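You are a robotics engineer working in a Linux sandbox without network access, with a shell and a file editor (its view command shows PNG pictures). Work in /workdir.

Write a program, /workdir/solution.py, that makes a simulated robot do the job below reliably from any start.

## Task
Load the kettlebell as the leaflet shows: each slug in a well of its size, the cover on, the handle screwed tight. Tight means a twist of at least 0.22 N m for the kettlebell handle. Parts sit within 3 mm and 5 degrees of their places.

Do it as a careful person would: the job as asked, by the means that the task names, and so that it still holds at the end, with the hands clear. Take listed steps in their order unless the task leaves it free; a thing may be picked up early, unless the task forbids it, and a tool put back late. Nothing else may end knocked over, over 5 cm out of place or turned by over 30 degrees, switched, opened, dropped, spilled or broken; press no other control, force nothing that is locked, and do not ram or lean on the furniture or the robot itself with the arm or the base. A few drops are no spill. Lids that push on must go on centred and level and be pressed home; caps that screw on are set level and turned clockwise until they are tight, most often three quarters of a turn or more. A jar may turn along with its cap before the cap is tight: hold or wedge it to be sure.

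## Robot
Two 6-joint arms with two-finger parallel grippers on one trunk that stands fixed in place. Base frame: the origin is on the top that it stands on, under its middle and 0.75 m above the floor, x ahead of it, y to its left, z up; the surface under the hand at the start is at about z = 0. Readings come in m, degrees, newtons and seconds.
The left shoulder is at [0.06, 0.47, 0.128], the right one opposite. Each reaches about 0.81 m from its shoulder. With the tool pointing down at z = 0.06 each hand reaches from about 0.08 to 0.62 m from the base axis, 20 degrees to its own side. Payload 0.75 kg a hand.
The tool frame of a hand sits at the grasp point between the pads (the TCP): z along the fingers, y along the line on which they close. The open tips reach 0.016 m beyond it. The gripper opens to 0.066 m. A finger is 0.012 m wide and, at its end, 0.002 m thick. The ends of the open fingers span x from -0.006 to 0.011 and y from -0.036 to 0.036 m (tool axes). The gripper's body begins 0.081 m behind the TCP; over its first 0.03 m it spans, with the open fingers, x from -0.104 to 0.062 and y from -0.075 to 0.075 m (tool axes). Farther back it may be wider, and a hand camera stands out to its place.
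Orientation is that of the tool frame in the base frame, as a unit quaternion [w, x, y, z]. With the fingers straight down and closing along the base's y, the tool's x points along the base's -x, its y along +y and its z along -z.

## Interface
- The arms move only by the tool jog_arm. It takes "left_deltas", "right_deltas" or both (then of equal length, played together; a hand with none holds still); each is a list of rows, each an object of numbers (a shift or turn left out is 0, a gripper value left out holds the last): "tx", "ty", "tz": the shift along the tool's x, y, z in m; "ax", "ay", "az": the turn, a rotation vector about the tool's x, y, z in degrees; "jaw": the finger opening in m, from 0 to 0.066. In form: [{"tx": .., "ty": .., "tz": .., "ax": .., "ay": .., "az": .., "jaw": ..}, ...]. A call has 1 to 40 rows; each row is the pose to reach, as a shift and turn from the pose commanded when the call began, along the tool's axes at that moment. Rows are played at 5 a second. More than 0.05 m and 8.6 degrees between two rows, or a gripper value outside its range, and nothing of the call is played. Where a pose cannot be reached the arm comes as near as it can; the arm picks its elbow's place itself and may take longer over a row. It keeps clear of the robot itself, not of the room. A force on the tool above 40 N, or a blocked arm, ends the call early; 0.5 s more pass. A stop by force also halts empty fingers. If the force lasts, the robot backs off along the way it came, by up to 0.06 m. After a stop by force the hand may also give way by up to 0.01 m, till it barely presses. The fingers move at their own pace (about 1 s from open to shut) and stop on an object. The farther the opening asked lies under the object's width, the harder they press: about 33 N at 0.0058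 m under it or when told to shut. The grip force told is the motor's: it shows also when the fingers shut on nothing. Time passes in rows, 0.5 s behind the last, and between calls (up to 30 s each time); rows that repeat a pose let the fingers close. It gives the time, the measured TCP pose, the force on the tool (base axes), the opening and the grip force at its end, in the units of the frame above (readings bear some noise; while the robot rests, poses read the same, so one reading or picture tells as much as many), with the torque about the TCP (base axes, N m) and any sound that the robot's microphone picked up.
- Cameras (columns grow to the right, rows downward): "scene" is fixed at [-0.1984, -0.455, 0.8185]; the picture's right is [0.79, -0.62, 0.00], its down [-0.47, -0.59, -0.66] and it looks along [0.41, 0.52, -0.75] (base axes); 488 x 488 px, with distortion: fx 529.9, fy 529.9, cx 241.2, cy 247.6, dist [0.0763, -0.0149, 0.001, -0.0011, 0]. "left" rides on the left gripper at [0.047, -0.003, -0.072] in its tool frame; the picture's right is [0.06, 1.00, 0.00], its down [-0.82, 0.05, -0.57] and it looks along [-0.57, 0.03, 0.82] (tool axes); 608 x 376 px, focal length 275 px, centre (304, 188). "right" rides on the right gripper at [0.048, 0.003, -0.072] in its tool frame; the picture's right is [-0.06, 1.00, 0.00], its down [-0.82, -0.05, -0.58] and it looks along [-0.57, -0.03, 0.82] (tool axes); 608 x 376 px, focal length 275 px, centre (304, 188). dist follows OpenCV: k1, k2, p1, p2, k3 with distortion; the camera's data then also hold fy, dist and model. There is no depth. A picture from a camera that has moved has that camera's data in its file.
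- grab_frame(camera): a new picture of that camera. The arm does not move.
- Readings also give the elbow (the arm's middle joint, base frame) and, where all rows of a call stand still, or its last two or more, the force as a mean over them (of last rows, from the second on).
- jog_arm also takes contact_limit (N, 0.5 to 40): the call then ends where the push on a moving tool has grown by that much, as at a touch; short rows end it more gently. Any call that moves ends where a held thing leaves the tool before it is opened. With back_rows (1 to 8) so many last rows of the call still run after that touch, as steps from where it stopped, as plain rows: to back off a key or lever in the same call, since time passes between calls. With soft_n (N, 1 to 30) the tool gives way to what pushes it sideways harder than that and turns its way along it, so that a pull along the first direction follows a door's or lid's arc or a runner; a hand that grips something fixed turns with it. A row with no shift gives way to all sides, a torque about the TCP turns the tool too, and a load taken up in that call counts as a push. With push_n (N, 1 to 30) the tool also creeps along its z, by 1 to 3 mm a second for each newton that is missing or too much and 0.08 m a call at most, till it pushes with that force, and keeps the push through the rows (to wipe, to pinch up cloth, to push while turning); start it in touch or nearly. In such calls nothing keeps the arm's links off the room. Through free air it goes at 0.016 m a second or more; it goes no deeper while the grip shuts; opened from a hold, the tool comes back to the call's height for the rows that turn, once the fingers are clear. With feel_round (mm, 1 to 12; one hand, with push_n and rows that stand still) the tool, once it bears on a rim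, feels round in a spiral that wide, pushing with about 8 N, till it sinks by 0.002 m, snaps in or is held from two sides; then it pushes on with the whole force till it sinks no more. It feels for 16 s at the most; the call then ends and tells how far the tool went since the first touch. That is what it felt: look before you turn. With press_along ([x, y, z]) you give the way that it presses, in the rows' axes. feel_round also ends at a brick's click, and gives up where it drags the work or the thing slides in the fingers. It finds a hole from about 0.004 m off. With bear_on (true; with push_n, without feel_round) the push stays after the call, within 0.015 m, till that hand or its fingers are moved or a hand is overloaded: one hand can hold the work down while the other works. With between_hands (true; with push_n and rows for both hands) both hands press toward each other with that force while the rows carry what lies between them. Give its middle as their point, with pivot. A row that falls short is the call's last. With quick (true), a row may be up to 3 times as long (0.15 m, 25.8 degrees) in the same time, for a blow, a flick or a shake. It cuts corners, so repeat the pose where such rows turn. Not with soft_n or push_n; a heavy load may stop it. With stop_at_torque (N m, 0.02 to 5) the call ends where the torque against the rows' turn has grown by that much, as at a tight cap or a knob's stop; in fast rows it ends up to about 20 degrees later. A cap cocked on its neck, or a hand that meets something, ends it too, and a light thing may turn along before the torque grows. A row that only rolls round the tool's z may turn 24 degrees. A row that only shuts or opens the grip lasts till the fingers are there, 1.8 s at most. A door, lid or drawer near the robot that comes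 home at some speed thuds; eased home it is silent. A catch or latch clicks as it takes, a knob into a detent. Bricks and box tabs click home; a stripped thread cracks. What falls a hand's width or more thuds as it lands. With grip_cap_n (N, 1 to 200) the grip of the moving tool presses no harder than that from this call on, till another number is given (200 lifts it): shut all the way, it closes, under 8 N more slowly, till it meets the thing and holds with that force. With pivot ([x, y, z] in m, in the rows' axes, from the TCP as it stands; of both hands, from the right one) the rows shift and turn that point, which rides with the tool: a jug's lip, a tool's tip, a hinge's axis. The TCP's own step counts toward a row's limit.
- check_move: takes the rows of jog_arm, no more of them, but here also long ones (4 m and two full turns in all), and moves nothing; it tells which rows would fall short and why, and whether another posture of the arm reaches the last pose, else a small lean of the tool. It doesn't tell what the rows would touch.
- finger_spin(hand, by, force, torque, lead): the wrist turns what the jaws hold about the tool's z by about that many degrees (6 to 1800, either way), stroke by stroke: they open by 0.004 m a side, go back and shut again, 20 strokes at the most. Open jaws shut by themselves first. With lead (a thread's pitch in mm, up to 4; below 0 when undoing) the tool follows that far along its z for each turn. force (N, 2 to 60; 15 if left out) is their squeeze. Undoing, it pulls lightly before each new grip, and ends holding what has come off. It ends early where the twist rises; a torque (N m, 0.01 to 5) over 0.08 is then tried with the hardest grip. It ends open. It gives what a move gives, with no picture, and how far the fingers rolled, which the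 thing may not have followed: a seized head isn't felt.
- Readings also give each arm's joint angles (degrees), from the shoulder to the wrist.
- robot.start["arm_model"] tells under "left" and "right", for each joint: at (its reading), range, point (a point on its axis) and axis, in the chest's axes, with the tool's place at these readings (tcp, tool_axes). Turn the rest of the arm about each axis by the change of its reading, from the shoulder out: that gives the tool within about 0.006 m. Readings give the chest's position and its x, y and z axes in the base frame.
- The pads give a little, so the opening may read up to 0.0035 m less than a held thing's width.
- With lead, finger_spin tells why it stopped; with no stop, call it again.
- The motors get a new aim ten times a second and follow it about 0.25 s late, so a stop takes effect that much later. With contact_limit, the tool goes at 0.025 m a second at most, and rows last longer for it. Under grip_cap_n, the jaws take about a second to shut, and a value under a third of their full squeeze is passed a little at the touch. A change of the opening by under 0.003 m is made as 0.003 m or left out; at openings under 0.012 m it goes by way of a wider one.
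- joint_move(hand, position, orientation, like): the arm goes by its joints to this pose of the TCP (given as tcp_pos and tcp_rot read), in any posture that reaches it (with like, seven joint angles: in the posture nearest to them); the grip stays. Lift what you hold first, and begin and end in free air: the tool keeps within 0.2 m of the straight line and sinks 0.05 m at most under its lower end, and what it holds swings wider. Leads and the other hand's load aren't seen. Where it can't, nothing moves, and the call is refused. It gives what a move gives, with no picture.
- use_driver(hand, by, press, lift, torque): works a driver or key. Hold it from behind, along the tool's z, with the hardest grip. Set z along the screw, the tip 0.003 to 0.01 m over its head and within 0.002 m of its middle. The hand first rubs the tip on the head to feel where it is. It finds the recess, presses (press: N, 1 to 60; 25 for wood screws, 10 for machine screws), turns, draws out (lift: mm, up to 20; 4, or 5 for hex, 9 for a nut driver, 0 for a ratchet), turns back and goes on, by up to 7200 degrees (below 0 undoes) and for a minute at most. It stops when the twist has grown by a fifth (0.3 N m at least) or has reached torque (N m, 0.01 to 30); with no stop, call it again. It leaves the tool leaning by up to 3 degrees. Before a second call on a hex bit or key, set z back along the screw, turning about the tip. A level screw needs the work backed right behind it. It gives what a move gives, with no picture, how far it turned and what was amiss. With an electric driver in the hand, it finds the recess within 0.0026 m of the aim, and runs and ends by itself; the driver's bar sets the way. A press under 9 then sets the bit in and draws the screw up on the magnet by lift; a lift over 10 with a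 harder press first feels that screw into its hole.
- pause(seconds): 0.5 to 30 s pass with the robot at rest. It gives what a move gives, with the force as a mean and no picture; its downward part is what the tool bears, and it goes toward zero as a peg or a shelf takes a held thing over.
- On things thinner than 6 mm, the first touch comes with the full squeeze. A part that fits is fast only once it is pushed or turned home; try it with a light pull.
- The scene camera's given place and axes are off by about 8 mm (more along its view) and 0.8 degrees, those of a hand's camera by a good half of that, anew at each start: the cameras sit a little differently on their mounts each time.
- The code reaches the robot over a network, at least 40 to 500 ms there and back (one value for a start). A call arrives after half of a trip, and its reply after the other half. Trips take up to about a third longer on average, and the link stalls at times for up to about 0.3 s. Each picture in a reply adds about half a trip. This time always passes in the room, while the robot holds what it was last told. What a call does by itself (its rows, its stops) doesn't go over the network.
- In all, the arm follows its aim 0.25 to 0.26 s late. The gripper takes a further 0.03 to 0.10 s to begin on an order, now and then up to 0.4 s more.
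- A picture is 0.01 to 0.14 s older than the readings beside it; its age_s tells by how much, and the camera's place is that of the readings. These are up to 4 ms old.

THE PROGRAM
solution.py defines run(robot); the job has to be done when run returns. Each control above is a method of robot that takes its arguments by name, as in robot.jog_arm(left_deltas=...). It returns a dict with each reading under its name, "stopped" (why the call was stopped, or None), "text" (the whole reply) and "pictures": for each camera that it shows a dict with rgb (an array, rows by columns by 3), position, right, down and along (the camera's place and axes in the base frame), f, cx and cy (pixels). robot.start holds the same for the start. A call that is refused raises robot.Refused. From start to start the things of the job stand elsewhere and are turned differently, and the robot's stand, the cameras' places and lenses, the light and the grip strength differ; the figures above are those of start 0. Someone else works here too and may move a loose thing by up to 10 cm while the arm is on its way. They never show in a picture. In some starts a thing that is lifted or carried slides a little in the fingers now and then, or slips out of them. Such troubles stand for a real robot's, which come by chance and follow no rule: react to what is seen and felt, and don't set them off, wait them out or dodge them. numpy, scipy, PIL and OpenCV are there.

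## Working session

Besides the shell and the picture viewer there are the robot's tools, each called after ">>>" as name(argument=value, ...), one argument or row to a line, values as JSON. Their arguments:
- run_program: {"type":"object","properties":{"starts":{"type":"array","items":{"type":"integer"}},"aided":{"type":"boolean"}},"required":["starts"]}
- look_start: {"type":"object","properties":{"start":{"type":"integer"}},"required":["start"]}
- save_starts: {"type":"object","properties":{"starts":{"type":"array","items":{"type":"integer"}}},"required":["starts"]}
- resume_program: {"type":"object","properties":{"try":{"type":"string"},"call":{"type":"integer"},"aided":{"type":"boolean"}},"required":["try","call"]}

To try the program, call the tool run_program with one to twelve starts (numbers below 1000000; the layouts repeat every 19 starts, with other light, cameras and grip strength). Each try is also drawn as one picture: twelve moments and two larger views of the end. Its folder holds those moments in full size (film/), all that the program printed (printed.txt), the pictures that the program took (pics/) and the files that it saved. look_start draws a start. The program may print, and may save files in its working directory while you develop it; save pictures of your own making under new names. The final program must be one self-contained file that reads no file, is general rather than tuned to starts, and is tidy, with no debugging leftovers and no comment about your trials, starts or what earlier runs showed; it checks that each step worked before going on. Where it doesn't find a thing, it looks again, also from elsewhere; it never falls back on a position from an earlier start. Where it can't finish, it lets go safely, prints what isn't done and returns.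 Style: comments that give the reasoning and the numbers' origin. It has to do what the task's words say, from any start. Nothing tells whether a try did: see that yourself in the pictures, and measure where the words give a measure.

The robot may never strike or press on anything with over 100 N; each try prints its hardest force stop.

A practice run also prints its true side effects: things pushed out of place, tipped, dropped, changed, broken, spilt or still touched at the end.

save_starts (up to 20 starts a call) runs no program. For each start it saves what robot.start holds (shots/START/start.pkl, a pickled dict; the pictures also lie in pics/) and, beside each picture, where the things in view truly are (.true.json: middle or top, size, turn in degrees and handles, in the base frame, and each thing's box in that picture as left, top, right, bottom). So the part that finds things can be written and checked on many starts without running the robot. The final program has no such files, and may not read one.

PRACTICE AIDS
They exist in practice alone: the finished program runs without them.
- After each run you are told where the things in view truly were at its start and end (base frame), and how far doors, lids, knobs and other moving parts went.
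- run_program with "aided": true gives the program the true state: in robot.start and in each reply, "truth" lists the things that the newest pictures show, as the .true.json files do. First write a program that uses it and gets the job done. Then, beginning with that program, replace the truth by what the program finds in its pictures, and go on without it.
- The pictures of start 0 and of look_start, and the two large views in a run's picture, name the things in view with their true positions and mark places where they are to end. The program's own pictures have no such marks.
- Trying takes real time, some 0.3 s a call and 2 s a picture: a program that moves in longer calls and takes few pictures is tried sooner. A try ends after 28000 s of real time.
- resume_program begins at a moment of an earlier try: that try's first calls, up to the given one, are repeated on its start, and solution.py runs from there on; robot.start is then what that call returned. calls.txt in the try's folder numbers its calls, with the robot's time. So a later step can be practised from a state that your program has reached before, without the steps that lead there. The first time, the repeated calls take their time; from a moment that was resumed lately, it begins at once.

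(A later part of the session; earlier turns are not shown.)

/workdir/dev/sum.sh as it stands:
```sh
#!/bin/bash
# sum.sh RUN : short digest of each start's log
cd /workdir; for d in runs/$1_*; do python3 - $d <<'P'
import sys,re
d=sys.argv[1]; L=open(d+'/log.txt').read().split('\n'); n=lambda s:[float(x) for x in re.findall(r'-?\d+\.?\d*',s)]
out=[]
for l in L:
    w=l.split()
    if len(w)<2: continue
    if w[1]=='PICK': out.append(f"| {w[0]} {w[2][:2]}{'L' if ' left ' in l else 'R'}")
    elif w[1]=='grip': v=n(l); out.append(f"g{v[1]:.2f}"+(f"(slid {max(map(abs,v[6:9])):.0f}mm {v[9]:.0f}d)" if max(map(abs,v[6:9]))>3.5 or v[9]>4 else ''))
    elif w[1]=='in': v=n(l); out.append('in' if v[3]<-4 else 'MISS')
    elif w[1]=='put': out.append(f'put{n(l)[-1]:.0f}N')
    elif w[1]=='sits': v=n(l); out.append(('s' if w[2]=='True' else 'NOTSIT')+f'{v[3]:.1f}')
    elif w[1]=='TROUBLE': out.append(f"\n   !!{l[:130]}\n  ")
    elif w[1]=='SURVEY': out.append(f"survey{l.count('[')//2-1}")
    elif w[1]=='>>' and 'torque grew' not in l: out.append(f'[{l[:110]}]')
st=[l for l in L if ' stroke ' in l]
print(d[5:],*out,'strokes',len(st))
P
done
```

```bash
cd /workdir && dev/sum.sh 024 2>&1 | head -150; wc -l src/*
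```

```text
024_start105 survey7 | 34 stL [44    >> stopped in row 9 (left hand): the held thing left the tool; the commanded pose is now the measured on] 
   !!44 TROUBLE the steel slug slipped out of the fingers advance>fit_part>pick>line>follow
   survey7 | 80 stL g0.87 in s1.2 | 101 stL g0.85 in NOTSIT0.0 s1.9 | 125 stL g0.89 put7N | 143 stR g0.89 MISS g0.88 MISS g0.88 in s0.6 | 187 brL g0.88 in s0.3 | 212 brR g0.83 in s0.1 | 234 coR g0.63 in s-0.5 | 262 haR g0.55(slid 7mm 4d) put8N | 286 haR g0.52 in s0.2 s-0.0 strokes 9
024_start106 survey7 | 34 stR g0.88 in s0.5 | 58 stL g0.86 in s0.9 | 81 stR g0.88 in s0.9 | 103 brR g0.87 in s-0.6 | 128 brL g0.84 put13N | 147 brL g0.82 in s0.3 | 167 coR g0.53 in s-0.6 | 198 haL put11N | 213 haL g0.73 put7N | 233 haL g0.61 in s-0.0 s0.6 strokes 8
024_start107 survey7 | 34 stR g0.84 in s1.2 | 53 stR g0.87 in s1.5 | 74 stL g0.78 put5N | 97 stR g0.88 in s0.8 | 123 brR g0.86 in s-0.3 | 146 brL g0.90 in s0.1 | 168 coR g0.65 in s-0.2 | 194 haR g0.20(slid 5mm 7d) 
   !!209 TROUBLE the handle is not in the hand as expected advance>move>measure>search_grip
   [213    >> stopped in row 3 (right hand): the force on the tool passed its limit at 41 N (the readings are from] [214    >> stopped in row 3 (right hand): the force on the tool changed by as much as was asked] [215    >> heard: thud] survey1 | 250 haR g0.65 put15N | 271 haR g0.64 in s0.2 s0.9 strokes 8
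024_start109 survey7 | 34 stL g0.89 in s0.5 | 58 stR [68    >> stopped in row 8 (right hand): the held thing left the tool; the commanded pose is now the measured o] 
   !!68 TROUBLE the steel slug slipped out of the fingers advance>fit_part>pick>line>follow
   survey6 | 105 stR g0.86 in s0.5 | 128 stL g0.86 in s1.3 | 150 brL g0.88 in s-0.5 | 170 brL g0.82 put12N | 187 brR g0.88 in s0.8 | 209 coR g0.69 in s-0.3 | 236 haR g0.59 put9N | 259 haR g0.68 in s0.3 s0.6 strokes 8
   210 src/10_geometry.py
   399 src/20_things.py
    92 src/30_arm_model.py
   197 src/40_vision.py
   135 src/50_search.py
   273 src/55_parts.py
   202 src/60_arm.py
   420 src/70_bench.py
   228 src/80_job.py
  2156 total
```

```bash
cd /workdir && cat src/10_geometry.py src/20_things.py
```

```text
"""Load the kettlebell: three steel slugs, two brass slugs, the cover, and the handle screwed tight.

The wells leave half a millimetre of play, while the soft arms are millimetres and
degrees off their readings. So both hands first take pictures all over the table.
Fitting the known outlines of the body and the board to them calibrates each arm, and
the same pictures show where the parts are. A part that lies is stood up first. Over
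its seat it is measured again in the hand, then lowered, let go and looked at. After
any trouble the hands put down what they hold, and the work goes on from a new survey.

Lengths are in metres and angles in radians, unless a name or comment says otherwise.
"""

import collections
import contextlib
import copy
import itertools

import cv2
import numpy as np
from scipy.ndimage import gaussian_filter, map_coordinates, minimum_filter
from scipy.spatial import cKDTree
from scipy.spatial.distance import cdist
from scipy.spatial.transform import Rotation

MM = 0.001
DEG = np.pi / 180
X, Y, Z = np.eye(3)


class Trouble(Exception):
    """A step did not work; the text says what was seen or felt."""


# ---------------------------------------------------------------- geometry

def norm(v):
    return np.linalg.norm(v, axis=-1)


def unit(v):
    return v / (norm(v)[..., None] + 1e-12)


def scaled(amounts, vector):
    """One multiple of the vector for each of the amounts."""
    return np.multiply.outer(amounts, vector)


def combinations(*choices):
    """Flat arrays that together run through every combination of the choices."""
    return [values.ravel() for values in np.meshgrid(*choices, indexing="ij")]


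def in_batches(function, items):
    """One number for each of the items, computed a batch at a time to spare memory."""
    return np.concatenate([[]] + [function(items[first:first + 5000]) for first in range(0, len(items), 5000)])


def circle(count):
    return np.arange(count) * 2 * np.pi / count


def turn(vector):
    """Rotation matrices of rotation vectors (radians)."""
    return Rotation.from_rotvec(np.array(vector).reshape(-1, 3)).as_matrix().reshape(np.shape(vector) + (3,))


def turn_vector(matrix):
    return Rotation.from_matrix(np.array(matrix).reshape(-1, 3, 3)).as_rotvec().reshape(matrix.shape[:-1])


def heading(angle):
    """Level unit vectors at these angles from x."""
    return np.stack([np.cos(angle), np.sin(angle), np.zeros_like(angle)], -1)


def frame(z, x):
    """Axes with the given z, and x as near to the given one as can be."""
    y = unit(np.cross(z, x))
    z = np.broadcast_to(unit(z), y.shape)
    return np.stack([np.cross(y, z), y, z], -1)


def swing(a, b):
    """The shortest rotation that takes direction a to direction b."""
    axis = np.cross(a, b)
    return turn(unit(axis) * np.arctan2(norm(axis), (a * b).sum(-1))[..., None])


class Pose:
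    """Axes R and origin p, or an array of them. `a @ b` chains poses, `a @ points` maps points out."""

    def __init__(self, R=np.eye(3), p=np.zeros(3)):
        self.R, self.p = np.asarray(R, float), np.asarray(p, float)
        if self.R.shape[:-1] != self.p.shape:
            shape = np.broadcast_shapes(self.R.shape[:-1], self.p.shape)
            self.R, self.p = np.broadcast_to(self.R, shape + (3,)), np.broadcast_to(self.p, shape)

    def __getitem__(self, index):
        return Pose(self.R[index], self.p[index])

    def __len__(self):
        return len(self.p)

    def __matmul__(self, other):
        if isinstance(other, Pose):
            return Pose(self.R @ other.R, self @ other.p)
        if self.p.ndim == 1:
            return other @ self.R.T + self.p
        return np.einsum("...ij,...j->...i", self.R, other) + self.p

    @property
    def axis(self):
        return self.R[..., 2]

    @property
    def tilt(self):
        return np.arccos(np.clip(self.R[..., 2, 2], -1, 1))

    def inverse(self):
        back = Pose(np.swapaxes(self.R, -1, -2))
        return Pose(back.R, back @ -self.p)

    def local(self, points):
        return (points - self.p) @ self.R

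    def shifted(self, shift):
        return Pose(self.R, self.p + shift)

    def backed(self, distance):
        return self @ Pose(p=scaled(distance, -Z))

    def stepped(self, step):
        """Turned by step[:3] and shifted by step[3:], both in its own axes."""
        return self @ Pose(turn(step[..., :3]), step[..., 3:])

    def step_to(self, other):
        change = self.inverse() @ other
        return np.concatenate([turn_vector(change.R), change.p], -1)


def level(place, yaw=0.0):
    return Pose(turn(scaled(yaw, Z)), place)


def slack(turns, shifts):
    """Standard deviations of a pose, from degrees and millimetres."""
    return np.r_[np.ones(3) * turns * DEG, np.ones(3) * shifts * MM] + 1e-7


def cylinder_distance(points, radius, bottom, top):
    side = np.hypot(points[..., 0], points[..., 1]) - radius
    end = np.maximum(bottom - points[..., 2], points[..., 2] - top)
    return np.hypot(np.maximum(side, 0), np.maximum(end, 0)) + np.minimum(np.maximum(side, end), 0)


def box_distance(points, low, high):
    beyond = np.maximum(np.asarray(low) - points, points - np.asarray(high))
    return norm(np.maximum(beyond, 0)) + np.minimum(beyond.max(-1), 0)


def path_distance(points, path):
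    """Distance to a line drawn through the points of `path`."""
    run = np.diff(path, axis=0)
    offset = points[..., None, :] - path[:-1]
    share = np.clip((offset * run).sum(-1) / (run * run).sum(-1), 0, 1)
    return norm(offset - share[..., None] * run).min(-1)


def lathe_distance(points, profile):
    """Distance (never too large) to a convex turned shape; profile: (r, z), bottom up."""
    normal = unit(np.diff(profile, axis=0)[:, ::-1] * [1, -1])
    flat = np.stack([np.hypot(points[..., 0], points[..., 1]), points[..., 2]], -1)
    sides = (flat @ normal.T - (normal * profile[:-1]).sum(1)).max(-1)
    return np.maximum(sides, np.maximum(profile[0, 1] - flat[..., 1], flat[..., 1] - profile[-1, 1]))


# An outline is a list of pieces (points, normals). Each normal is that of the
# plane through the eye that grazes the shape at the point; it points outward.

def crease(start, end, outward, eye, count):
    points = np.linspace(start, end, count)
    normals = unit(np.cross(np.subtract(end, start), points - eye))
    return points, normals * np.sign(normals @ outward)[:, None]


def rim(centre, radius, eye, count):
    radial = heading(circle(count))
    points = np.asarray(centre) + radius * radial
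    normals = unit(np.cross(np.cross(Z, radial), points - eye))
    return points, normals * np.sign((normals * radial).sum(1))[:, None]


def flanks(radius, bottom, top, eye, count):
    """The two side lines of a cylinder round z."""
    spread = np.arccos(radius / max(norm(eye[:2]), radius))
    normals = np.repeat(heading(np.arctan2(eye[1], eye[0]) + np.array([-spread, spread])), count, 0)
    return radius * normals + np.tile(np.linspace(bottom, top, count), 2)[:, None] * Z, normals


def lathe_outline(profile, eye, count):
    """Where a rounded turned shape passes from facing the eye to facing away."""
    radial = heading(circle(count))[:, None]
    normal = unit(np.gradient(profile, axis=0)[:, ::-1] * [1, -1])
    points = profile[:, :1] * radial + profile[:, 1:] * Z
    normals = normal[:, :1] * radial + normal[:, 1:] * Z
    facing = (normals * (eye - points)).sum(-1)
    i, j = np.nonzero(facing[:, :-1] * facing[:, 1:] < 0)
    share = (facing[i, j] / (facing[i, j] - facing[i, j + 1]))[:, None]
    return tuple(a[i, j] + share * (a[i, j + 1] - a[i, j]) for a in (points, normals))


# ---------------------------------------------------------------- the things
# Sizes were measured from calibrated pictures of the parts.

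BOARD_TOP = 12 * MM
HANDLE_TOP = 140 * MM  # a loose handle, even a standing one, stays under this height
LOOSE_TOP = 95 * MM  # and all other loose things under this one

# How the colour changes across an edge, from a thing outward (weights on R, G, B).
ANY = np.zeros(3)
BRIGHTER = unit(np.array([1.0, 1.0, 1.0]))
TO_TEAL = unit(np.array([0.0, 1.0, 1.0]))
FROM_TEAL = unit(np.array([2.0, -1.0, -1.0]))
TO_WOOD = unit(np.array([0.6, -0.1, -1.0]))


def grips_at(point, spin, lean, roll=0.0, depth=8 * MM):
    """Tool poses that hold this point of a thing `depth` behind the fingertips.

    From straight above, the hand leans about its closing line (camera side
    down), rolls about the line across that, and spins about the thing's z.
    """
    axes = turn(scaled(spin, Z)) @ turn(scaled(roll, X)) @ turn(scaled(np.pi - lean, Y))
    return Pose(axes, point) @ Pose(p=[-2 * MM, 0, depth - 16 * MM])  # the tips' middle is at x = 2 mm


class Thing:
    """A rigid shape: `shape` gives distances to it, `edges` its outline."""
    name = ""
    round = False
    spans = (12, 9, 7, 5, 4, 3, 2)  # pixels within which its edges are sought, round by round
    reach = 9.0  # no part lies farther than this from its origin

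    def __init__(self, pose=None):
        self.pose = pose

    def at(self, pose):
        """A copy of it, to try a pose with."""
        other = copy.copy(self)
        other.pose = pose
        return other

    def distance(self, points, exact=0.0):
        """Distance to its surface; beyond `exact` only a lower bound, which is quicker."""
        local = self.pose.local(points)
        distance = norm(local) - self.reach
        near = distance < exact
        distance[near] = in_batches(self.shape, local[near])
        return distance

    def play(self, turns, shifts):
        """How far a fit may move it (degrees, mm); a round thing's spin can't be seen."""
        return slack(turns * np.array([1, 1, not self.round]), shifts)

    def outline(self, view):
        """Points, normals and colour changes of its edges, in its own frame."""
        pieces = self.edges(self.pose.local(view.camera.p), view)
        return (np.vstack([piece[0] for piece, _ in pieces]),
                np.vstack([piece[1] for piece, _ in pieces]),
                np.vstack([np.tile(tone, (len(piece[0]), 1)) for piece, tone in pieces]))


class Part(Thing):
    """A thing that goes on the body, upright, with its origin on its seat.

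    `fitting_grips` and `moving_grips` give tool poses in its frame, each with a cost,
    for putting it on the body and for putting it elsewhere on the table.
    """
    balls = None  # rows of x, y, z, radius that roughly fill it
    width = 0.0  # between the fingers
    ENTRY = 0.0  # at this height over its seat it enters its well or meets the stud
    CLEAR = 0.0  # from this height on it can be moved sideways
    PROUD = 0.0  # at this height it rests when it is let go
    TWIST = 0.0  # how far it is turned on its seat before that

    def alike(self):
        """Turns that leave it as it is, but for a spin."""
        return Pose()[None]

    def standing(self):
        """Its pose when it stands on the origin."""
        return Pose()

    def lying(self):
        """Its pose when it lies flat on the origin, the same side up as now."""
        return self.standing()


class Level(Thing):
    """Everything under a height, such as the table."""

    def __init__(self, height):
        super().__init__(Pose(p=height * Z))

    def shape(self, points):
        return points[..., 2]


class Balls(Thing):
    """An arm as the other one meets or sees it."""

    def __init__(self, middles, radii):
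        super().__init__(Pose(p=middles.mean(0)))
        self.middles, self.radii = middles - self.pose.p, radii
        self.reach = (norm(self.middles) + radii).max()

    def shape(self, points):
        return (cdist(points, self.middles) - self.radii).min(-1)


class Heap(Thing):
    """Something shapeless: all that is within `radius` of the places."""

    def __init__(self, places, radius):
        super().__init__(Pose(p=places.mean(0)))
        self.tree, self.radius = cKDTree(places - self.pose.p), radius
        self.reach = norm(self.tree.data).max() + radius

    def shape(self, points):
        return self.tree.query(points)[0] - self.radius


class Trunk(Thing):
    """The robot's fixed parts: a round foot with a pole that leans back, and the arms' bases."""
    POLE = np.array([[0, 0, 0.05], [-0.15, 0, 0.7]])
    BASE = np.array([0.06, 0.47, 0])

    def shape(self, points):
        foot, pole = cylinder_distance(points, 0.048, 0, 0.07), path_distance(points, self.POLE) - 0.035
        bases = [cylinder_distance(points - self.BASE * [1, side, 1], 0.115, 0, 0.07) for side in (1, -1)]
        return np.minimum.reduce([foot, pole, *bases])


class Fingers(Thing):
    """Both fingers in the tool frame; seen only to find the camera's true mount."""
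    # Straight silhouette edges of the +y finger, y counted from its pad:
    # the outer back, the tip, and the inner lower edge, each with its outward way.
    LINES = [(np.array([8.6, 3.1, 13.2]), np.array([17.0, 21.4, -27.7]), X, 20),
             (np.array([6.3, 0.0, 16.0]), np.array([-0.3, 0.0, 16.0]), -Y, 6),
             (np.array([-2.8, 0.3, 12.7]), np.array([-24.3, 6.3, -46.7]), -Y, 24)]
    # Corners of one finger, its rounded root included; they bound what it hides.
    HULLS = [np.array([[8.0, 2, 16], [8, 0, 16], [-2, 0, 16], [-28, 7, -56], [-28, 36, -56],
                       [19, 25, -36], [19, 5, -36]]),
             np.array([[x, y, z] for y in (5, 34) for x, z in ((18, -32), (25, -40), (28, -52), (10, -60))])]

    def shape(self, points):
        return np.ones(points.shape[:-1])

    def edges(self, eye, view):
        return [(crease(*((point * MM + view.opening / 2 * Y) * side for point in (start, end)),
                        outward * side, eye, count), BRIGHTER)
                for side in np.array([[1, 1, 1], [1, -1, 1]])
                for start, end, outward, count in self.LINES]


class Board(Thing):
    """Origin: the middle of its top face; x across it, toward the leaflet."""
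    name = "board"
    HALF = np.array([130, 260]) * MM
    PEG = np.array([70, -165, 0]) * MM  # the handle's rest

    def shape(self, points):
        return np.minimum(box_distance(points, [*-self.HALF, -BOARD_TOP], [*self.HALF, 0]),
                          cylinder_distance(points - self.PEG, 5 * MM, 0, 10 * MM))

    def inset(self, points):
        """How far inside its edge the points lie, seen from above."""
        return (self.HALF - np.abs(self.pose.local(points)[..., :2])).min(-1)

    def ground(self, points):
        """The height of the board or the table under the points."""
        return BOARD_TOP * (self.inset(points) > 0)

    def edges(self, eye, view):
        pieces = []
        for out, along, count in ((X, Y, 40), (-X, Y, 40), (Y, X, 20), (-Y, X, 20)):
            middle, half = out * np.r_[self.HALF, 0], 0.97 * along * np.r_[self.HALF, 0]
            # Where the eye sees the board's side, the wood begins at that side's foot.
            if (eye - middle) @ out > 0:
                middle = middle - BOARD_TOP * Z
            pieces.append((crease(middle - half, middle + half, out, eye, count), TO_WOOD))
        return pieces


class Leaflet(Thing):
    """An A3 sheet on a prop. Origin: the middle of its foot; x: the way that it leans."""
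    name = "leaflet"
    HALF_WIDTH = 210 * MM
    TOP = np.array([135, 0, 265]) * MM
    FACING = unit(np.cross(TOP, Y))

    def __init__(self, pose, half_width=HALF_WIDTH):
        super().__init__(pose)
        self.half = half_width * Y

    def shape(self, points):
        return np.maximum(points @ self.FACING, box_distance(points, -self.half, self.TOP + self.half + 0.3 * X))

    def edges(self, eye, view):
        return [(crease(-self.half, self.half, -X, eye, 40), TO_WOOD)] + [
            (crease(side, side + self.TOP, side, eye, 20), TO_WOOD) for side in (self.half, -self.half)]


class Body(Thing):
    """Origin: the middle of its top face."""
    name = "body"
    reach = 0.1
    HEIGHT = 85.5 * MM  # of the top face over the table
    LIP = 55.7 * MM
    STUD_RADIUS, STUD_TOP = 4.8 * MM, 52.5 * MM
    DEPTH = 49.5 * MM  # of the wells
    SHOULDER = -5 * MM  # where the cover's rim comes to rest
    # The wells, three large and two small, and the side wall as radius and height.
    WELLS = 38 * MM * heading((18 + 72 * np.arange(5)) * DEG)
    WELL_RADII = np.array([12, 14.5, 12, 14.5, 14.5]) * MM
    PROFILE = np.array([[49.8, -73.5], [56.8, -66], [62.1, -57], [66.2, -44], [67.6, -30], [67.1, -22],
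                        [66.1, -14], [63.9, -5]]) * MM

    def __init__(self, pose=None):
        super().__init__(pose)
        self.filled = []  # the seats that are taken

    def open_wells(self):
        return [(well, radius) for well, radius in zip(self.WELLS, self.WELL_RADII)
                if not any(norm(seat[:2] - well[:2]) < radius for seat in self.filled)]

    def shape(self, points):
        return np.minimum.reduce([lathe_distance(points, self.PROFILE),
                                  cylinder_distance(points, self.LIP, -0.02, 0),
                                  cylinder_distance(points, self.STUD_RADIUS, 0, self.STUD_TOP)])

    def edges(self, eye, view):
        wells = [(rim(well, radius, eye, 24), TO_TEAL) for well, radius in self.open_wells()]
        # The shoulder's rim stands out only on the far side, against what is behind it.
        points, normals = rim(self.SHOULDER * Z, self.PROFILE[-1, 0], eye, 48)
        far = ((eye - points) * (points + 15 * MM * Z)).sum(1) < 0
        return wells + [(rim(-0.35 * MM * Z, self.LIP, eye, 48), ANY), ((points[far], normals[far]), FROM_TEAL),
                        (lathe_outline(self.PROFILE, eye, 48), FROM_TEAL),
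                        (flanks(self.STUD_RADIUS, 0.03, self.STUD_TOP - 0.002, eye, 8), ANY)]


class Slug(Part):
    """Origin: its middle; z along it."""
    round = True
    reach = 0.04
    spans = (5, 4, 3, 2)
    HALF = 34 * MM
    BEVEL = 1.2 * MM
    ENTRY = CLEAR = Body.DEPTH
    RADII = {"steel": 14 * MM, "brass": 11.5 * MM}

    def __init__(self, metal, pose=None):
        super().__init__(pose)
        self.metal, self.name, self.radius = metal, metal + " slug", self.RADII[metal]
        self.width = 2 * self.radius
        self.balls = np.array([[0, 0, z, self.radius] for z in np.linspace(-1, 1, 5) * (self.HALF - self.radius)])

    def shape(self, points):
        return cylinder_distance(points, self.radius, -self.HALF, self.HALF)

    def edges(self, eye, view):
        pieces = [flanks(self.radius, 0.003 - self.HALF, self.HALF - 0.003, eye, 16)]
        out = heading(circle(20))
        for end in (Z, -Z):
            # Each rim of a bevel shows where the bevel or the face next to it is turned to the eye.
            for inward, lower, face in ((0, self.BEVEL, out), (self.BEVEL, 0, end)):
                points, normals = rim((self.HALF - lower) * end, self.radius - inward, eye, len(out))
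                shown = np.maximum(*(((eye - points) * way).sum(1) for way in (face, out + end))) > 0
                pieces.append((points[shown], normals[shown]))
        return [(piece, ANY) for piece in pieces]

    def alike(self):
        """A slug may be put on either end."""
        return Pose(turn(scaled([0, np.pi] if self.pose.tilt > 70 * DEG else [0], X)))

    def standing(self):
        return Pose(p=self.HALF * Z)

    def lying(self):
        return Pose(swing(self.pose.R[2] * [1, 1, 0], Z), self.radius * Z)

    def fitting_grips(self):
        """By its top, which stays out of the well; leaning so that the camera sees its side."""
        spin, lean = combinations(circle(24), np.array([0, 12, 18, 24, 32, 40]) * DEG)
        return grips_at((self.HALF - 9 * MM) * Z, spin, lean), 2 * np.abs(lean - 24 * DEG)

    def moving_grips(self):
        """Near its middle, where its weight can't turn it."""
        spin, lean = combinations(circle(24), np.arange(-70, 91, 10) * DEG)
        return grips_at(3 * MM * Z, spin, lean, depth=6 * MM), 0.3 * np.abs(lean)


class Cover(Part):
    """Origin: the middle of its lower rim."""
    name = "cover"
    round = True
    reach = 0.07
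    balls = np.c_[46 * heading(circle(12)) + 18 * Z, np.full(12, 18)] * MM
    BOSS_RADIUS, BOSS_FOOT, TOP, BORE = 19.5 * MM, 36.5 * MM, 45.3 * MM, 5.3 * MM
    width = 2 * BOSS_RADIUS
    ENTRY, CLEAR = 28 * MM, Body.STUD_TOP - Body.SHOULDER
    PROFILE = np.array([[63.7, 0], [63.5, 6], [63.1, 14], [61.5, 22], [57.2, 28.7], [49.5, 33],
                        [40, 35.2], [20, 36.5]]) * MM

    def shape(self, points):
        return np.minimum(lathe_distance(points, self.PROFILE),
                          cylinder_distance(points, self.BOSS_RADIUS, 0, self.TOP))

    def edges(self, eye, view):
        pieces = [(lathe_outline(self.PROFILE, eye, 48), FROM_TEAL),
                  (rim(self.TOP * Z, self.BOSS_RADIUS, eye, 24), ANY)]
        # Once seated, it meets the body in a seam that hardly shows, and the stud fills its bore.
        if abs(self.pose.p[2] - Body.HEIGHT - Body.SHOULDER) > 3 * MM:
            pieces += [(rim(0 * Z, self.PROFILE[0, 0], eye, 48), FROM_TEAL),
                       (rim(self.TOP * Z, self.BORE, eye, 12), TO_TEAL)]
        return pieces

    def fitting_grips(self):
        """By the boss, the only part that fits between the fingers; the tips reach its foot."""
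        spin, lean = combinations(circle(24), np.array([-8, 0, 8, 16, 24]) * DEG)
        return grips_at((self.BOSS_FOOT + 4 * MM) * Z, spin, lean, depth=4 * MM), 3 * np.abs(lean)

    moving_grips = fitting_grips


class Handle(Part):
    """Origin: the middle of the hub's underside; z toward the bar, x along the bar."""
    name = "handle"
    reach = 0.15
    TUBE, HUB_RADIUS, HUB_TOP = 11.55 * MM, 20.4 * MM, 27 * MM
    BAR = 108 * MM  # height of the bar's middle line
    # The tube's middle line (x, z), from the hub round to the middle of the bar.
    HALF_LOOP = np.array([[19.7, 15.3], [33, 22.3], [45.1, 28.3], [59.1, 41.6], [63, 62.8], [65.5, 80],
                          [62, 94], [52, 104.8], [30, 108.3], [0, 108]]) * MM
    LOOP = np.insert(np.vstack([HALF_LOOP, (HALF_LOOP * [-1, 1])[-2::-1]]), 1, 0, axis=1)
    width = 2 * TUBE
    ENTRY = CLEAR = Cover.CLEAR - Cover.TOP
    PROUD = 6 * MM  # the length of its thread: four turns
    TWIST = 45 * DEG  # enough for the thread to catch
    balls = np.c_[LOOP, np.full(len(LOOP), TUBE)]

    def shape(self, points):
        return np.minimum(path_distance(points, self.LOOP) - self.TUBE,
                          cylinder_distance(points, self.HUB_RADIUS, 0, self.HUB_TOP))

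    def edges(self, eye, view):
        loop = self.LOOP
        middles = np.vstack([loop[:-1] + share * np.diff(loop, axis=0) for share in (0.25, 0.75)])
        along = np.tile(unit(np.diff(loop, axis=0)), (2, 1))
        toward = eye - middles
        toward -= along * (toward * along).sum(1)[:, None]
        sine = self.TUBE / np.maximum(norm(toward), self.TUBE)[:, None]
        aside = np.cross(along, unit(toward)) * np.sqrt(1 - sine ** 2)
        normals = np.vstack([sine * unit(toward) + aside, sine * unit(toward) - aside])
        pieces = [(np.tile(middles, (2, 1)) + self.TUBE * normals, normals),
                  flanks(self.HUB_RADIUS, 0.003, self.HUB_TOP - 0.003, eye, 5),
                  rim(0 * Z, self.HUB_RADIUS, eye, 24), rim(self.HUB_TOP * Z, self.HUB_RADIUS, eye, 24)]
        return [(piece, BRIGHTER) for piece in pieces]

    def lying(self):
        """On the bar and the hub's upper rim."""
        slope = (self.HUB_RADIUS - self.TUBE) / (self.BAR - self.HUB_TOP)
        axes = turn(np.copysign(np.pi / 2 + slope, self.pose.R[2, 1]) * X)
        return Pose(axes, (self.TUBE + slope * self.BAR / 2) * Z).backed(self.BAR / 2)

    def fitting_grips(self):
        """By the middle of the bar, over the hub."""
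        spin, lean, roll = combinations([0, np.pi], np.arange(-24, 25, 6) * DEG, np.arange(-30, 31, 6) * DEG)
        return grips_at(self.BAR * Z, spin, lean, roll, depth=14 * MM), 2 * np.hypot(lean, roll)

    def moving_grips(self):
        """Near the middle of the bar or of a side post, so that the pads' line passes its centre of mass."""
        # Holds on the tube: x, z, the tube's slope there, and a cost. Those beside the bar's middle avoid the peg.
        holds = np.array([[0, 108, 0, 0], [15, 108, 0, 0.8], [-15, 108, 0, 0.8],
                          [62, 57, 100, 2.5], [-62, 57, -100, 2.5]])
        hold, spin, lean, roll = combinations(range(len(holds)), [0, np.pi], np.arange(-45, 46, 15) * DEG,
                                              np.arange(-128, 129, 8) * DEG)
        x, z, slope, costs = holds[hold].T
        costs += np.abs(lean) + np.where(slope, 2 * np.abs(np.abs(roll) - 90 * DEG), np.abs(roll))
        tube = Pose(turn(scaled(slope * DEG, Y)), np.c_[x, 0 * x, z] * MM)
        return tube @ grips_at(0 * Z, spin, lean, roll, depth=9 * MM), costs


class Assembly(Thing):
    """The body together with the parts that are on it (part -> pose on the body)."""
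    name = "whole"  # dev
    reach = 0.2

    def __init__(self, body, fitted):
        super().__init__(body.pose)
        self.parts = {body: Pose(), **fitted}

    def shape(self, points):
        return np.min([part.shape(place.local(points)) for part, place in self.parts.items()], axis=0)

    def edges(self, eye, view):
        return [((place @ points, normals @ place.R.T), tone) for part, place in self.parts.items()
                for (points, normals), tone in part.edges(place.local(eye), view)]
```

```bash
cd /workdir && cat src/60_arm.py; cat src/80_job.py
```

```text
# ---------------------------------------------------------------- moving an arm

class Arm:
    """One arm: its readings, the room that it takes, and its moves.

    `q` are the angles as read. Plans are made for the true tool pose, in the
    angles of a faultless arm (`angles`), and turned into readings when played.
    """

    WIDE = 66 * MM
    PARKED = np.array([5, -10, 85, 0, 100, 0]) * DEG  # ahead of its own shoulder, beside the work
    ROW = np.array([5.5 * DEG, 25 * MM])  # a row's turn and shift; the rest of the limit is for `lead`
    FRICTION = np.array([0.1, 0.8, 0.4, 0.2, 0.2, 0.2]) * DEG  # about how far a moving joint trails
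    MARGIN = 25 * MM  # kept from everything in long moves, where the soft arm strays by 15 mm
    # Balls (x, y, z, radius) that cover the +y finger, y counted from its pad, and the rest of the
    # hand: rail, camera, the bracket opposite it, and the wrist. From the gripper's data and pictures.
    FINGER = np.array([[0, 1, 13, 3], [5, 1, 13, 3], [-2, 3, 4, 5], [6, 3, 4, 5], [-4, 7, -8, 7],
                       [7, 7, -8, 7], [-7, 11, -22, 10], [8, 11, -22, 10], [-11, 20, -45, 18],
                       [11, 20, -45, 18]]) * MM
    HAND = np.array([[x, y, -77, 26] for x in (-18, 18) for y in (-45, -15, 15, 45)]
                    + [[50, 0, -80, 23], [-83, 0, -118, 38], [-45, 0, -130, 34],
                       [0, 0, -120, 45], [0, 0, -160, 48], [0, 0, -200, 55]]) * MM

    def __init__(self, robot, side):
        self.robot, self.side = robot, side
        self.links = Linkage(robot.start["arm_model"][side], np.array(robot.start["chest position"]))
        self.note(robot.start)
        self.given_mount = self.mount = self.read.inverse() @ camera_pose(robot.start["pictures"][side])
        self.grey = None  # the board's colour in this hand's camera
        self.lead = np.zeros(6)  # how far the command is ahead of each joint
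        self.load = self.grip = None  # what it holds, and that thing's pose in the tool frame
        self.source = None  # the tool pose at which it took the load

    def note(self, reply):
        def reading(name):
            return np.array(reply[f"{self.side}_{name}"], float)

        self.reply = reply
        self.read = Pose(Rotation.from_quat(np.roll(reading("tcp_rot"), -1)).as_matrix(), reading("tcp_pos"))
        self.q = self.links.angles(self.read)
        self.opening = float(reading("opening"))
        self.force, self.torque = reading("ft_force"), reading("wrist_torque")  # dev

    @property
    def tool(self):
        return self.links.true_pose(self.q)

    @property
    def angles(self):
        return self.links.angles(self.tool)

    def picture(self):
        view = View(self, self.robot.grab_frame(camera=self.side)["pictures"][self.side], self.opening)
        view.mask_fingers()
        return view

    # ---- room

    def balls(self, angles, opening, load=None, grip=None):
        """Middles (..., n, 3) and radii (n) of the balls that cover hand, forearm and load."""
        finger = self.FINGER + [0, opening / 2, 0, 0]
        riding = np.vstack([finger, finger * [1, -1, 1, 1], self.HAND])
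        if load:
            riding = np.vstack([riding, np.c_[grip @ load.balls[:, :3], load.balls[:, 3]]])
        R, elbow, wrist, tcp = self.links.frames(angles)
        middles = [riding[:, :3] @ np.swapaxes(R, -1, -2) + tcp[..., None, :], np.linspace(wrist, elbow, 6, axis=-2)]
        return np.concatenate(middles, -2), np.r_[riding[:, 3], np.full(6, 55 * MM)]

    def as_obstacle(self):
        return Balls(*self.balls(self.angles, self.opening, self.load, self.grip))

    def gaps(self, angles, obstacles, opening, load=None, grip=None, bulk=0.0):
        """The gap to each obstacle (last axis) at these angles; `bulk` pads all but the fingers."""
        middles, radii = self.balls(angles, opening, load, grip)
        radii[2 * len(self.FINGER):] += bulk
        return np.stack([(thing.distance(middles, exact=0.09) - radii).min(-1) for thing in obstacles], -1)

    def route(self, goal, obstacles):
        """Angles along a free way to the goal's: the direct one, bowed up and inward as needed; or None."""
        links, start = self.links, self.angles
        time = np.linspace(0, 1, 61)
        share = (1 - np.cos(np.pi * np.clip(1.2 * time - 0.1, 0, 1))) / 2
        bow = np.sin(np.pi / 2 * np.minimum(1, 4 * np.minimum(time, 1 - time)))[:, None]
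        direct = start + scaled(share, goal - start)
        poses = links.forward(direct)
        # A load is kept from swinging out, since its weight would turn it between the pads.
        up = Pose(poses.R) @ (scaled(1 - share, poses.R[0, 2]) + scaled(share, poses.R[-1, 2]))
        steady = Pose(swing(up, Z) @ poses.R, poses.p)
        rise, pull = (a[:, None, None] for a in combinations([0, 0.03, 0.06, 0.1, 0.15], [0, 0.04, 0.1, 0.2]))
        bows = bow * (rise * Z + pull * unit((links.shoulder - poses.p) * [1, 1, 0]))
        # Ways on which the wrist's joints just run across never meet its singular pose.
        plain = links.angles(poses.shifted(bows))
        plain[..., 3:] = direct[:, 3:]
        ways = np.clip(np.concatenate([links.angles(steady.shifted(bows)), plain]),
                       np.minimum.reduce([links.LOW, start, goal]), np.maximum.reduce([links.HIGH, start, goal]))
        gaps = self.gaps(ways, [*obstacles, Level(LOOSE_TOP - self.MARGIN)], self.opening, self.load, self.grip)
        # Near its ends a way may be as tight as they are.
        tcp = links.forward(ways).p
        wanted = np.minimum(self.MARGIN, np.minimum(*(gaps[:, [end]] + 0.3 * norm(tcp - tcp[:, [end]])[..., None]
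                                                      for end in (0, -1))))
        steps = np.abs(np.diff(ways, axis=1))
        cost = steps.sum((1, 2)) + 200 * np.maximum(wanted - gaps, 0).max(1).sum(-1)
        cost[len(plain):] += 2 if self.load else 0
        blocked = (gaps < np.minimum(wanted - 3 * MM, 8 * MM))[..., :-1].any((1, 2))
        cost[blocked | (steps.max((1, 2)) > 20 * DEG)] = np.inf
        return ways[cost.argmin()] if np.isfinite(cost.min()) else None

    # ---- moves

    def play(self, readings, jaw=None, **options):
        """Drive through these readings, a row each; returns why the robot stopped early, or None."""
        origin, last = self.links.forward(self.q + self.lead), self.q
        for first in range(0, len(readings), 40):
            commands = []
            for q in readings[first:first + 40]:
                # A joint that reverses first has to be led through its friction, else the
                # joints set off at different times and the tool swerves.
                self.lead = np.clip(self.lead + 2 * (q - last), -self.FRICTION, self.FRICTION)
                commands.append(q + self.lead)
                last = q
            poses = self.links.forward(np.array(commands))
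            steps = origin.step_to(poses) / [DEG, DEG, DEG, 1, 1, 1]
            rows = [dict(zip(("ax", "ay", "az", "tx", "ty", "tz"), step)) for step in steps.tolist()]
            if jaw is not None:
                rows[0]["jaw"] = float(min(jaw, self.WIDE))
            far = np.abs(last - self.q) > 4 * DEG
            self.note(self.robot.jog_arm(**{f"{self.side}_deltas": rows}, **options))
            origin = poses[-1]
            if self.reply["stopped"]:
                self.lead = np.zeros(6)
                break
            # What a short move leaves over is held by friction; after a long one it is sag.
            self.lead = np.where(far, self.lead, np.clip(commands[-1] - self.q, -self.FRICTION, self.FRICTION))
        if self.load:
            self.load.pose = self.tool @ self.grip
        return self.reply["stopped"]

    def follow(self, poses, pace, **options):
        """Take the tool along a dense line of true poses that begins where it is."""
        steps = poses[:-1].step_to(poses[1:])
        length = np.r_[0, np.cumsum((norm(steps.reshape(-1, 2, 3)) / self.ROW).max(-1) / pace + 1e-6)]
        marks = np.linspace(0, length[-1], int(length[-1]) + 2)[1:]
        readings = self.links.angles_for(poses)
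        if np.abs(np.diff(readings, axis=0)).max() > 45 * DEG:
            raise Trouble(f"the {self.side} wrist would have to flip")
        stop = self.play(np.column_stack([np.interp(marks, length, joint) for joint in readings.T]), **options)
        if self.load and not self.holds():
            raise Trouble(f"the {self.load.name} slipped out of the fingers")
        if stop:
            raise Trouble(f"the {self.side} arm was stopped: {stop}")

    def line(self, goal, pace, **options):
        self.follow(self.tool.stepped(np.linspace(0, self.tool.step_to(goal), 12)), pace, **options)

    def stay(self, rows=1, **options):
        return self.play(np.tile(self.q, (rows, 1)), **options)

    def roll(self, angle, step=23 * DEG, **options):
        """Turn the last joint alone, clockwise as seen from the wrist."""
        angles = np.linspace(0, angle, int(abs(angle) / step) + 2)[1:]
        return self.play(self.q + scaled(angles * self.links.sense, np.eye(6)[5]), **options)

    def travel(self, goal, obstacles):
        way = self.route(goal, obstacles)
        if way is None:
            raise Trouble(f"the {self.side} arm has no free way")
        self.follow(self.links.forward(way), 0.7 if self.load else 1.0)

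    def open(self, opening=WIDE):
        if abs(self.opening - opening) > 3 * MM:
            self.stay(jaw=opening)

    def creep(self, goal, way, across, tries=7):
        """Close in on the goal along `way`, until the TCP is there and this near to that line.

        Reversing the shoulder through its friction may overshoot by 10 mm. So the
        first step, which may do that, stays as far short, and no step backs up.
        """
        short, owed = 10 * MM, 0.0
        for _ in range(tries):
            miss = goal.p - self.tool.p
            ahead = miss @ way
            log("   creep", miss / MM, norm(goal.step_to(self.tool)[:3]) / DEG, self.force, owed / MM)  # dev
            if ahead < 1.5 * MM and norm(miss - ahead * way) < across:
                break
            aim = goal.shifted(-min(max(ahead / 4, short), ahead) * way)
            self.line(aim, 0.3)
            # Each millimetre that the arm stays behind adds about a newton to its push.
            short, owed = 0.0, owed + (aim.p - self.tool.p) @ way
            if owed > 20 * MM:
                raise Trouble(f"something is in the way of the {self.side} hand")

    def holds(self):
        """Whether the load is still between the fingers; their pads give by up to 3.5 mm."""
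        return self.load is not None and abs(self.opening - self.load.width) < 7 * MM

    def holding_at(self, goal):
        """The tool pose that gives the load this place and this side up, by the least turn."""
        axes = self.load.pose.R
        return Pose(swing(axes @ goal.R[2], Z) @ axes, goal.p) @ self.grip.inverse()


# ---------------------------------------------------------------- the job

class Job(Bench):
    ELBOW_ROOM = 0.2  # a part this near may be in the way of a leaning hand
    SLIDE = 7 * MM  # a slug slides this last bit by itself, or the fingertips would press on the body

    # ---- choosing the next step

    def plan_fitting(self, part):
        if part.pose.tilt > 30 * DEG:
            return None
        places = self.body.pose @ self.seats(part) + self.SHORT * Z
        return self.plan(part, places, np.zeros(len(places)), Pose(), fitting=True)

    def plan_standing(self, part):
        return self.plan_move(part, part.standing(), self.plan_fitting)

    def plan_shifting(self, part):
        """For a part that lies where the hand has no room to lean, as it must to stand it up."""
        return self.plan_move(part, part.lying(), self.plan_standing) if part.pose.tilt > 30 * DEG else None

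    def plan_clearing(self, part):
        """Takes the nearest loose neighbour out of the hand's way."""
        for other in sorted(self.loose, key=lambda other: norm(other.pose.p - part.pose.p))[1:]:
            if norm(other.pose.p - part.pose.p) > self.ELBOW_ROOM:
                break
            rest = other.lying() if other.pose.tilt > 30 * DEG else other.standing()
            places, costs = self.free_spots(other, rest)
            costs[norm(places - part.pose.p) < self.ELBOW_ROOM + 0.02] = np.inf
            transfer = self.plan(other, places, costs, rest)
            if transfer:
                return transfer
        return None

    def plan_move(self, part, rest, onward):
        """A Transfer to a free spot, such that `onward` then finds a next step."""
        places, costs = self.free_spots(part, rest)
        before = part.pose
        for _ in range(8):
            transfer = self.plan(part, places, costs, rest)
            if not transfer:
                break
            part.pose = transfer.goal
            works = onward(part)
            part.pose = before
            if works:
                return transfer
            costs[norm(places - (transfer.goal @ rest.inverse()).p) < 0.06] = np.inf
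        return None

    def next_step(self, name):
        """The action and Transfer that fit a part of this name, or else lead most directly to that."""
        checkpoint(self)  # dev
        parts = [part for part in self.loose if part.name == name]
        if not parts:
            raise Trouble(f"no {name} was found")
        for planner, action in ((self.plan_fitting, self.fit_part), (self.plan_standing, self.move),
                                (self.plan_shifting, self.move), (self.plan_clearing, self.move)):
            transfers = list(filter(None, map(planner, parts)))
            if transfers:
                return action, min(transfers, key=lambda transfer: transfer.cost)
        raise Trouble(f"the {name} can't be reached")

    def advance(self):
        """Fit the next part. That may take clearing two neighbours away, shifting it and standing it up."""
        name = self.missing()[0].name
        for _ in range(5):
            action, transfer = self.next_step(name)
            action(transfer)
            if transfer.part in self.fitted:
                return
        raise Trouble(f"the {name} can't be got into the hand the right way")

    # ---- fitting a part

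    def fit_part(self, transfer):
        arm, part = transfer.arm, transfer.part
        seat = self.nearest_seat(part, transfer.goal.p)
        self.pick(transfer)
        watcher = self.watcher(arm)
        arrival = Pose(transfer.goal.R, self.body.pose @ seat + (part.CLEAR + self.HOVER) * Z)
        self.travel(arm, arm.links.angles(arrival @ transfer.grip))
        self.insert(arm, seat)
        self.release(arm)
        if not self.sits(part, seat, part.PROUD, watcher):
            raise Trouble(f"the {part.name} is not in its place")
        self.accept(part)

    def insert(self, arm, seat):
        """Lower the load into its well or over the stud; if it stays on the rim, lift it and measure again."""
        part = arm.load

        def over(height, aside=0.0):
            return arm.holding_at(self.body.pose @ Pose(p=seat + height * Z + aside))

        def height():
            return self.body.pose.local(part.pose.p)[2] - seat[2]

        # After two misses the aim goes round the middle, in case the pictures mislead it.
        for aside in [0 * Z, 0 * Z, *0.7 * MM * heading(2 * circle(5))]:
            arm.line(over(part.CLEAR + 18 * MM), 0.3)
            self.measure(arm, over_body=True)
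            arm.creep(over(part.ENTRY + 3 * MM, aside), -Z, 0.7 * MM)
            # The arm is so soft that it presses with under 10 N if the part catches on the rim.
            arm.line(over(part.ENTRY - 11 * MM, aside), 0.1)
            log("in", (self.body.pose.local(part.pose.p) - seat) / MM - part.ENTRY / MM * Z, arm.force, 'foot', (part.pose @ (-0.034 * Z) - self.body.pose @ seat) @ frame(Z, arm.tool.R[:, 0])[:, :2] / MM)  # dev
            if height() < part.ENTRY - 4 * MM:
                break
            arm.line(over(part.CLEAR + 35 * MM), 0.3)
        else:
            raise Trouble(f"the {part.name} would not go in")
        if part.TWIST:
            hub = Pose(p=part.pose.p)
            twist = level(scaled(np.linspace(0, -2 * MM, 12), Z), np.linspace(0, -part.TWIST, 12))
            arm.follow(hub @ twist @ hub.inverse() @ arm.tool, 0.7)
        else:
            end = self.SLIDE if isinstance(part, Slug) else 0.0
            for aim in (end + part.ENTRY / 3, end, end - 3 * MM):
                if height() > end + 2 * MM:
                    arm.line(over(aim), 0.15)
        log("home", (self.body.pose.local(part.pose.p) - seat) / MM, arm.force)  # dev

    def sits(self, part, seat, proud, arm):
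        """Look whether the part is home; in doubt, look again from elsewhere."""
        wanted = Pose(frame(Z, part.pose.R[:, 0]), self.body.pose @ seat + proud * Z)
        # A slug is upright if it is in its well at all, and that shows from above.
        for elevation in [None] * isinstance(part, Slug) + [20 * DEG, 40 * DEG]:
            part.pose = wanted
            if elevation:
                self.park(self.other(arm))
            views = self.look_round(arm, wanted.p, elevation) if elevation else [arm.picture()]
            turns = np.array([2, 2, 4]) if elevation else 0.1
            seen = self.refit_on_body(part, views, turns, np.array([0.3, 0.3, 4]), (8, 6, 4, 3, 2, 2))
            log("sits", seen, (part.pose.p - wanted.p) / MM, part.pose.tilt / DEG); truth(part.name, "body")  # dev
            if seen and self.is_home(part, proud):
                return True
        return False

    # ---- screwing the handle
    # The open fingers stand astride the bar and turn it like a fork. Unlike a grip,
    # they let the handle follow its thread and can't drag the body about.

    RISE = 45 * MM  # lifts the fingertips clear over the bar
    BACKLASH = 50 * DEG  # from square to the bar until both open fingers touch it
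    TIGHT = 0.3  # N m: the 0.22 that are asked, and a third more
    # The thread takes eight or nine half turns. Only the first six are quick, since a stop comes 0.25 s late.
    quick_strokes = 6

    def fork(self, handle):
        """A hand and its pose astride the bar, as upright as its reach allows."""
        bar = handle.pose @ (Handle.BAR * Z)
        arm = min(self.arms, key=lambda arm: norm(arm.links.shoulder - bar))
        back = unit((arm.links.shoulder - bar) * [1, 1, 0])
        for lean in np.arange(0, 25, 2) * DEG:
            pose = Pose(frame(-np.cos(lean) * Z - np.sin(lean) * back, back), bar).backed(-4 * MM)
            if arm.links.room(arm.links.angles(pose.backed(self.RISE))) > 0:
                return arm, pose
        raise Trouble("the handle is out of reach")

    def stroke(self, arm, handle, axis):
        """Half a turn; returns whether the handle withstood the twist twice."""
        def rolled():
            return arm.links.sense * arm.q[5]

        checkpoint(self)  # dev
        # Under the cover the body is round, so the handle's turn stands for that of the whole.
        if not self.follow_body([arm.picture()], 15, (30, 20, 12, 8, 4, 2, 2)):
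            raise Trouble("the kettlebell is not where it was")
        truth("handle", "body")  # dev
        limit = Linkage.HIGH[5]
        bar = handle.pose.R[:, 0] @ arm.tool.R
        square = (rolled() + np.arctan2(bar[1], bar[0]) + limit) % np.pi - limit
        arm.roll(square - rolled())
        astride = Pose(frame(axis, arm.tool.R[:, 0]), handle.pose @ (Handle.BAR * Z)).backed(-4 * MM)
        arm.creep(astride, axis, 2 * MM, 3)
        step = (10 if self.quick_strokes > 0 else 2.5) * DEG
        self.quick_strokes -= 1
        # The stroke leaves room for a slow second try, since a jolt may stop the first.
        tight = (arm.roll(limit - 20 * DEG - square, step, stop_at_torque=self.TIGHT)
                 and arm.roll(20 * DEG, 1.5 * DEG, stop_at_torque=self.TIGHT))
        log("stroke", square / DEG, rolled() / DEG, tight, arm.torque @ arm.read.axis, arm.force, (arm.tool.p - astride.p) / MM)  # dev
        turned = max(rolled() - square - self.BACKLASH, 0)
        self.place_body(self.body.pose @ level(0 * Z, -turned))
        arm.roll(square + turned - rolled())
        arm.line(arm.tool.backed(self.RISE), 0.5)
        return bool(tight)

    def screw(self):
        """Turn the handle until it is tight; returns whether it is then down on the cover."""
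        handle = list(self.fitted)[-1]
        arm, fork = self.fork(handle)
        self.park(self.other(arm))
        self.travel(arm, arm.links.angles(fork.backed(self.RISE)))
        log("FORK", arm.side, 180 - fork.tilt / DEG)  # dev
        if not any(self.stroke(arm, handle, fork.axis) for _ in range(13)):
            raise Trouble("the handle does not get tight")
        # A handle that is cocked on its thread would be tight too, but with a gap under it.
        return self.sits(handle, self.seats(handle)[0], 0.0, arm)

    # ---- the whole job

    def work(self):
        """Go on from whatever state things are in, looking anew after a trouble; returns what is left undone."""
        while self.setbacks[len(self.fitted)] < 7:
            try:
                self.survey(stray=min(sum(self.setbacks.values()), 2) * 4 * DEG)
                if self.unfound():
                    self.survey(stray=8 * DEG)
                while self.missing():
                    self.advance()
                return [] if self.screw() else ["the handle is stuck above the cover"]
            except self.troubles as trouble:
                print(f"Trouble: {trouble}.")
                log("TROUBLE", trouble, where(trouble))  # dev
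                self.setbacks[len(self.fitted)] += 1
                self.clear_hands()
        return [f"a {part.name} is not fitted" for part in self.missing()] + ["the handle is not tight"]


def run(robot):
    robot = Proxy(robot)  # dev
    job = Job(robot)
    undone = job.work()
    with contextlib.suppress(*job.troubles):
        job.park()
    print(f"Not done: {', '.join(undone)}." if undone else "The kettlebell is loaded and its handle is tight.")
```

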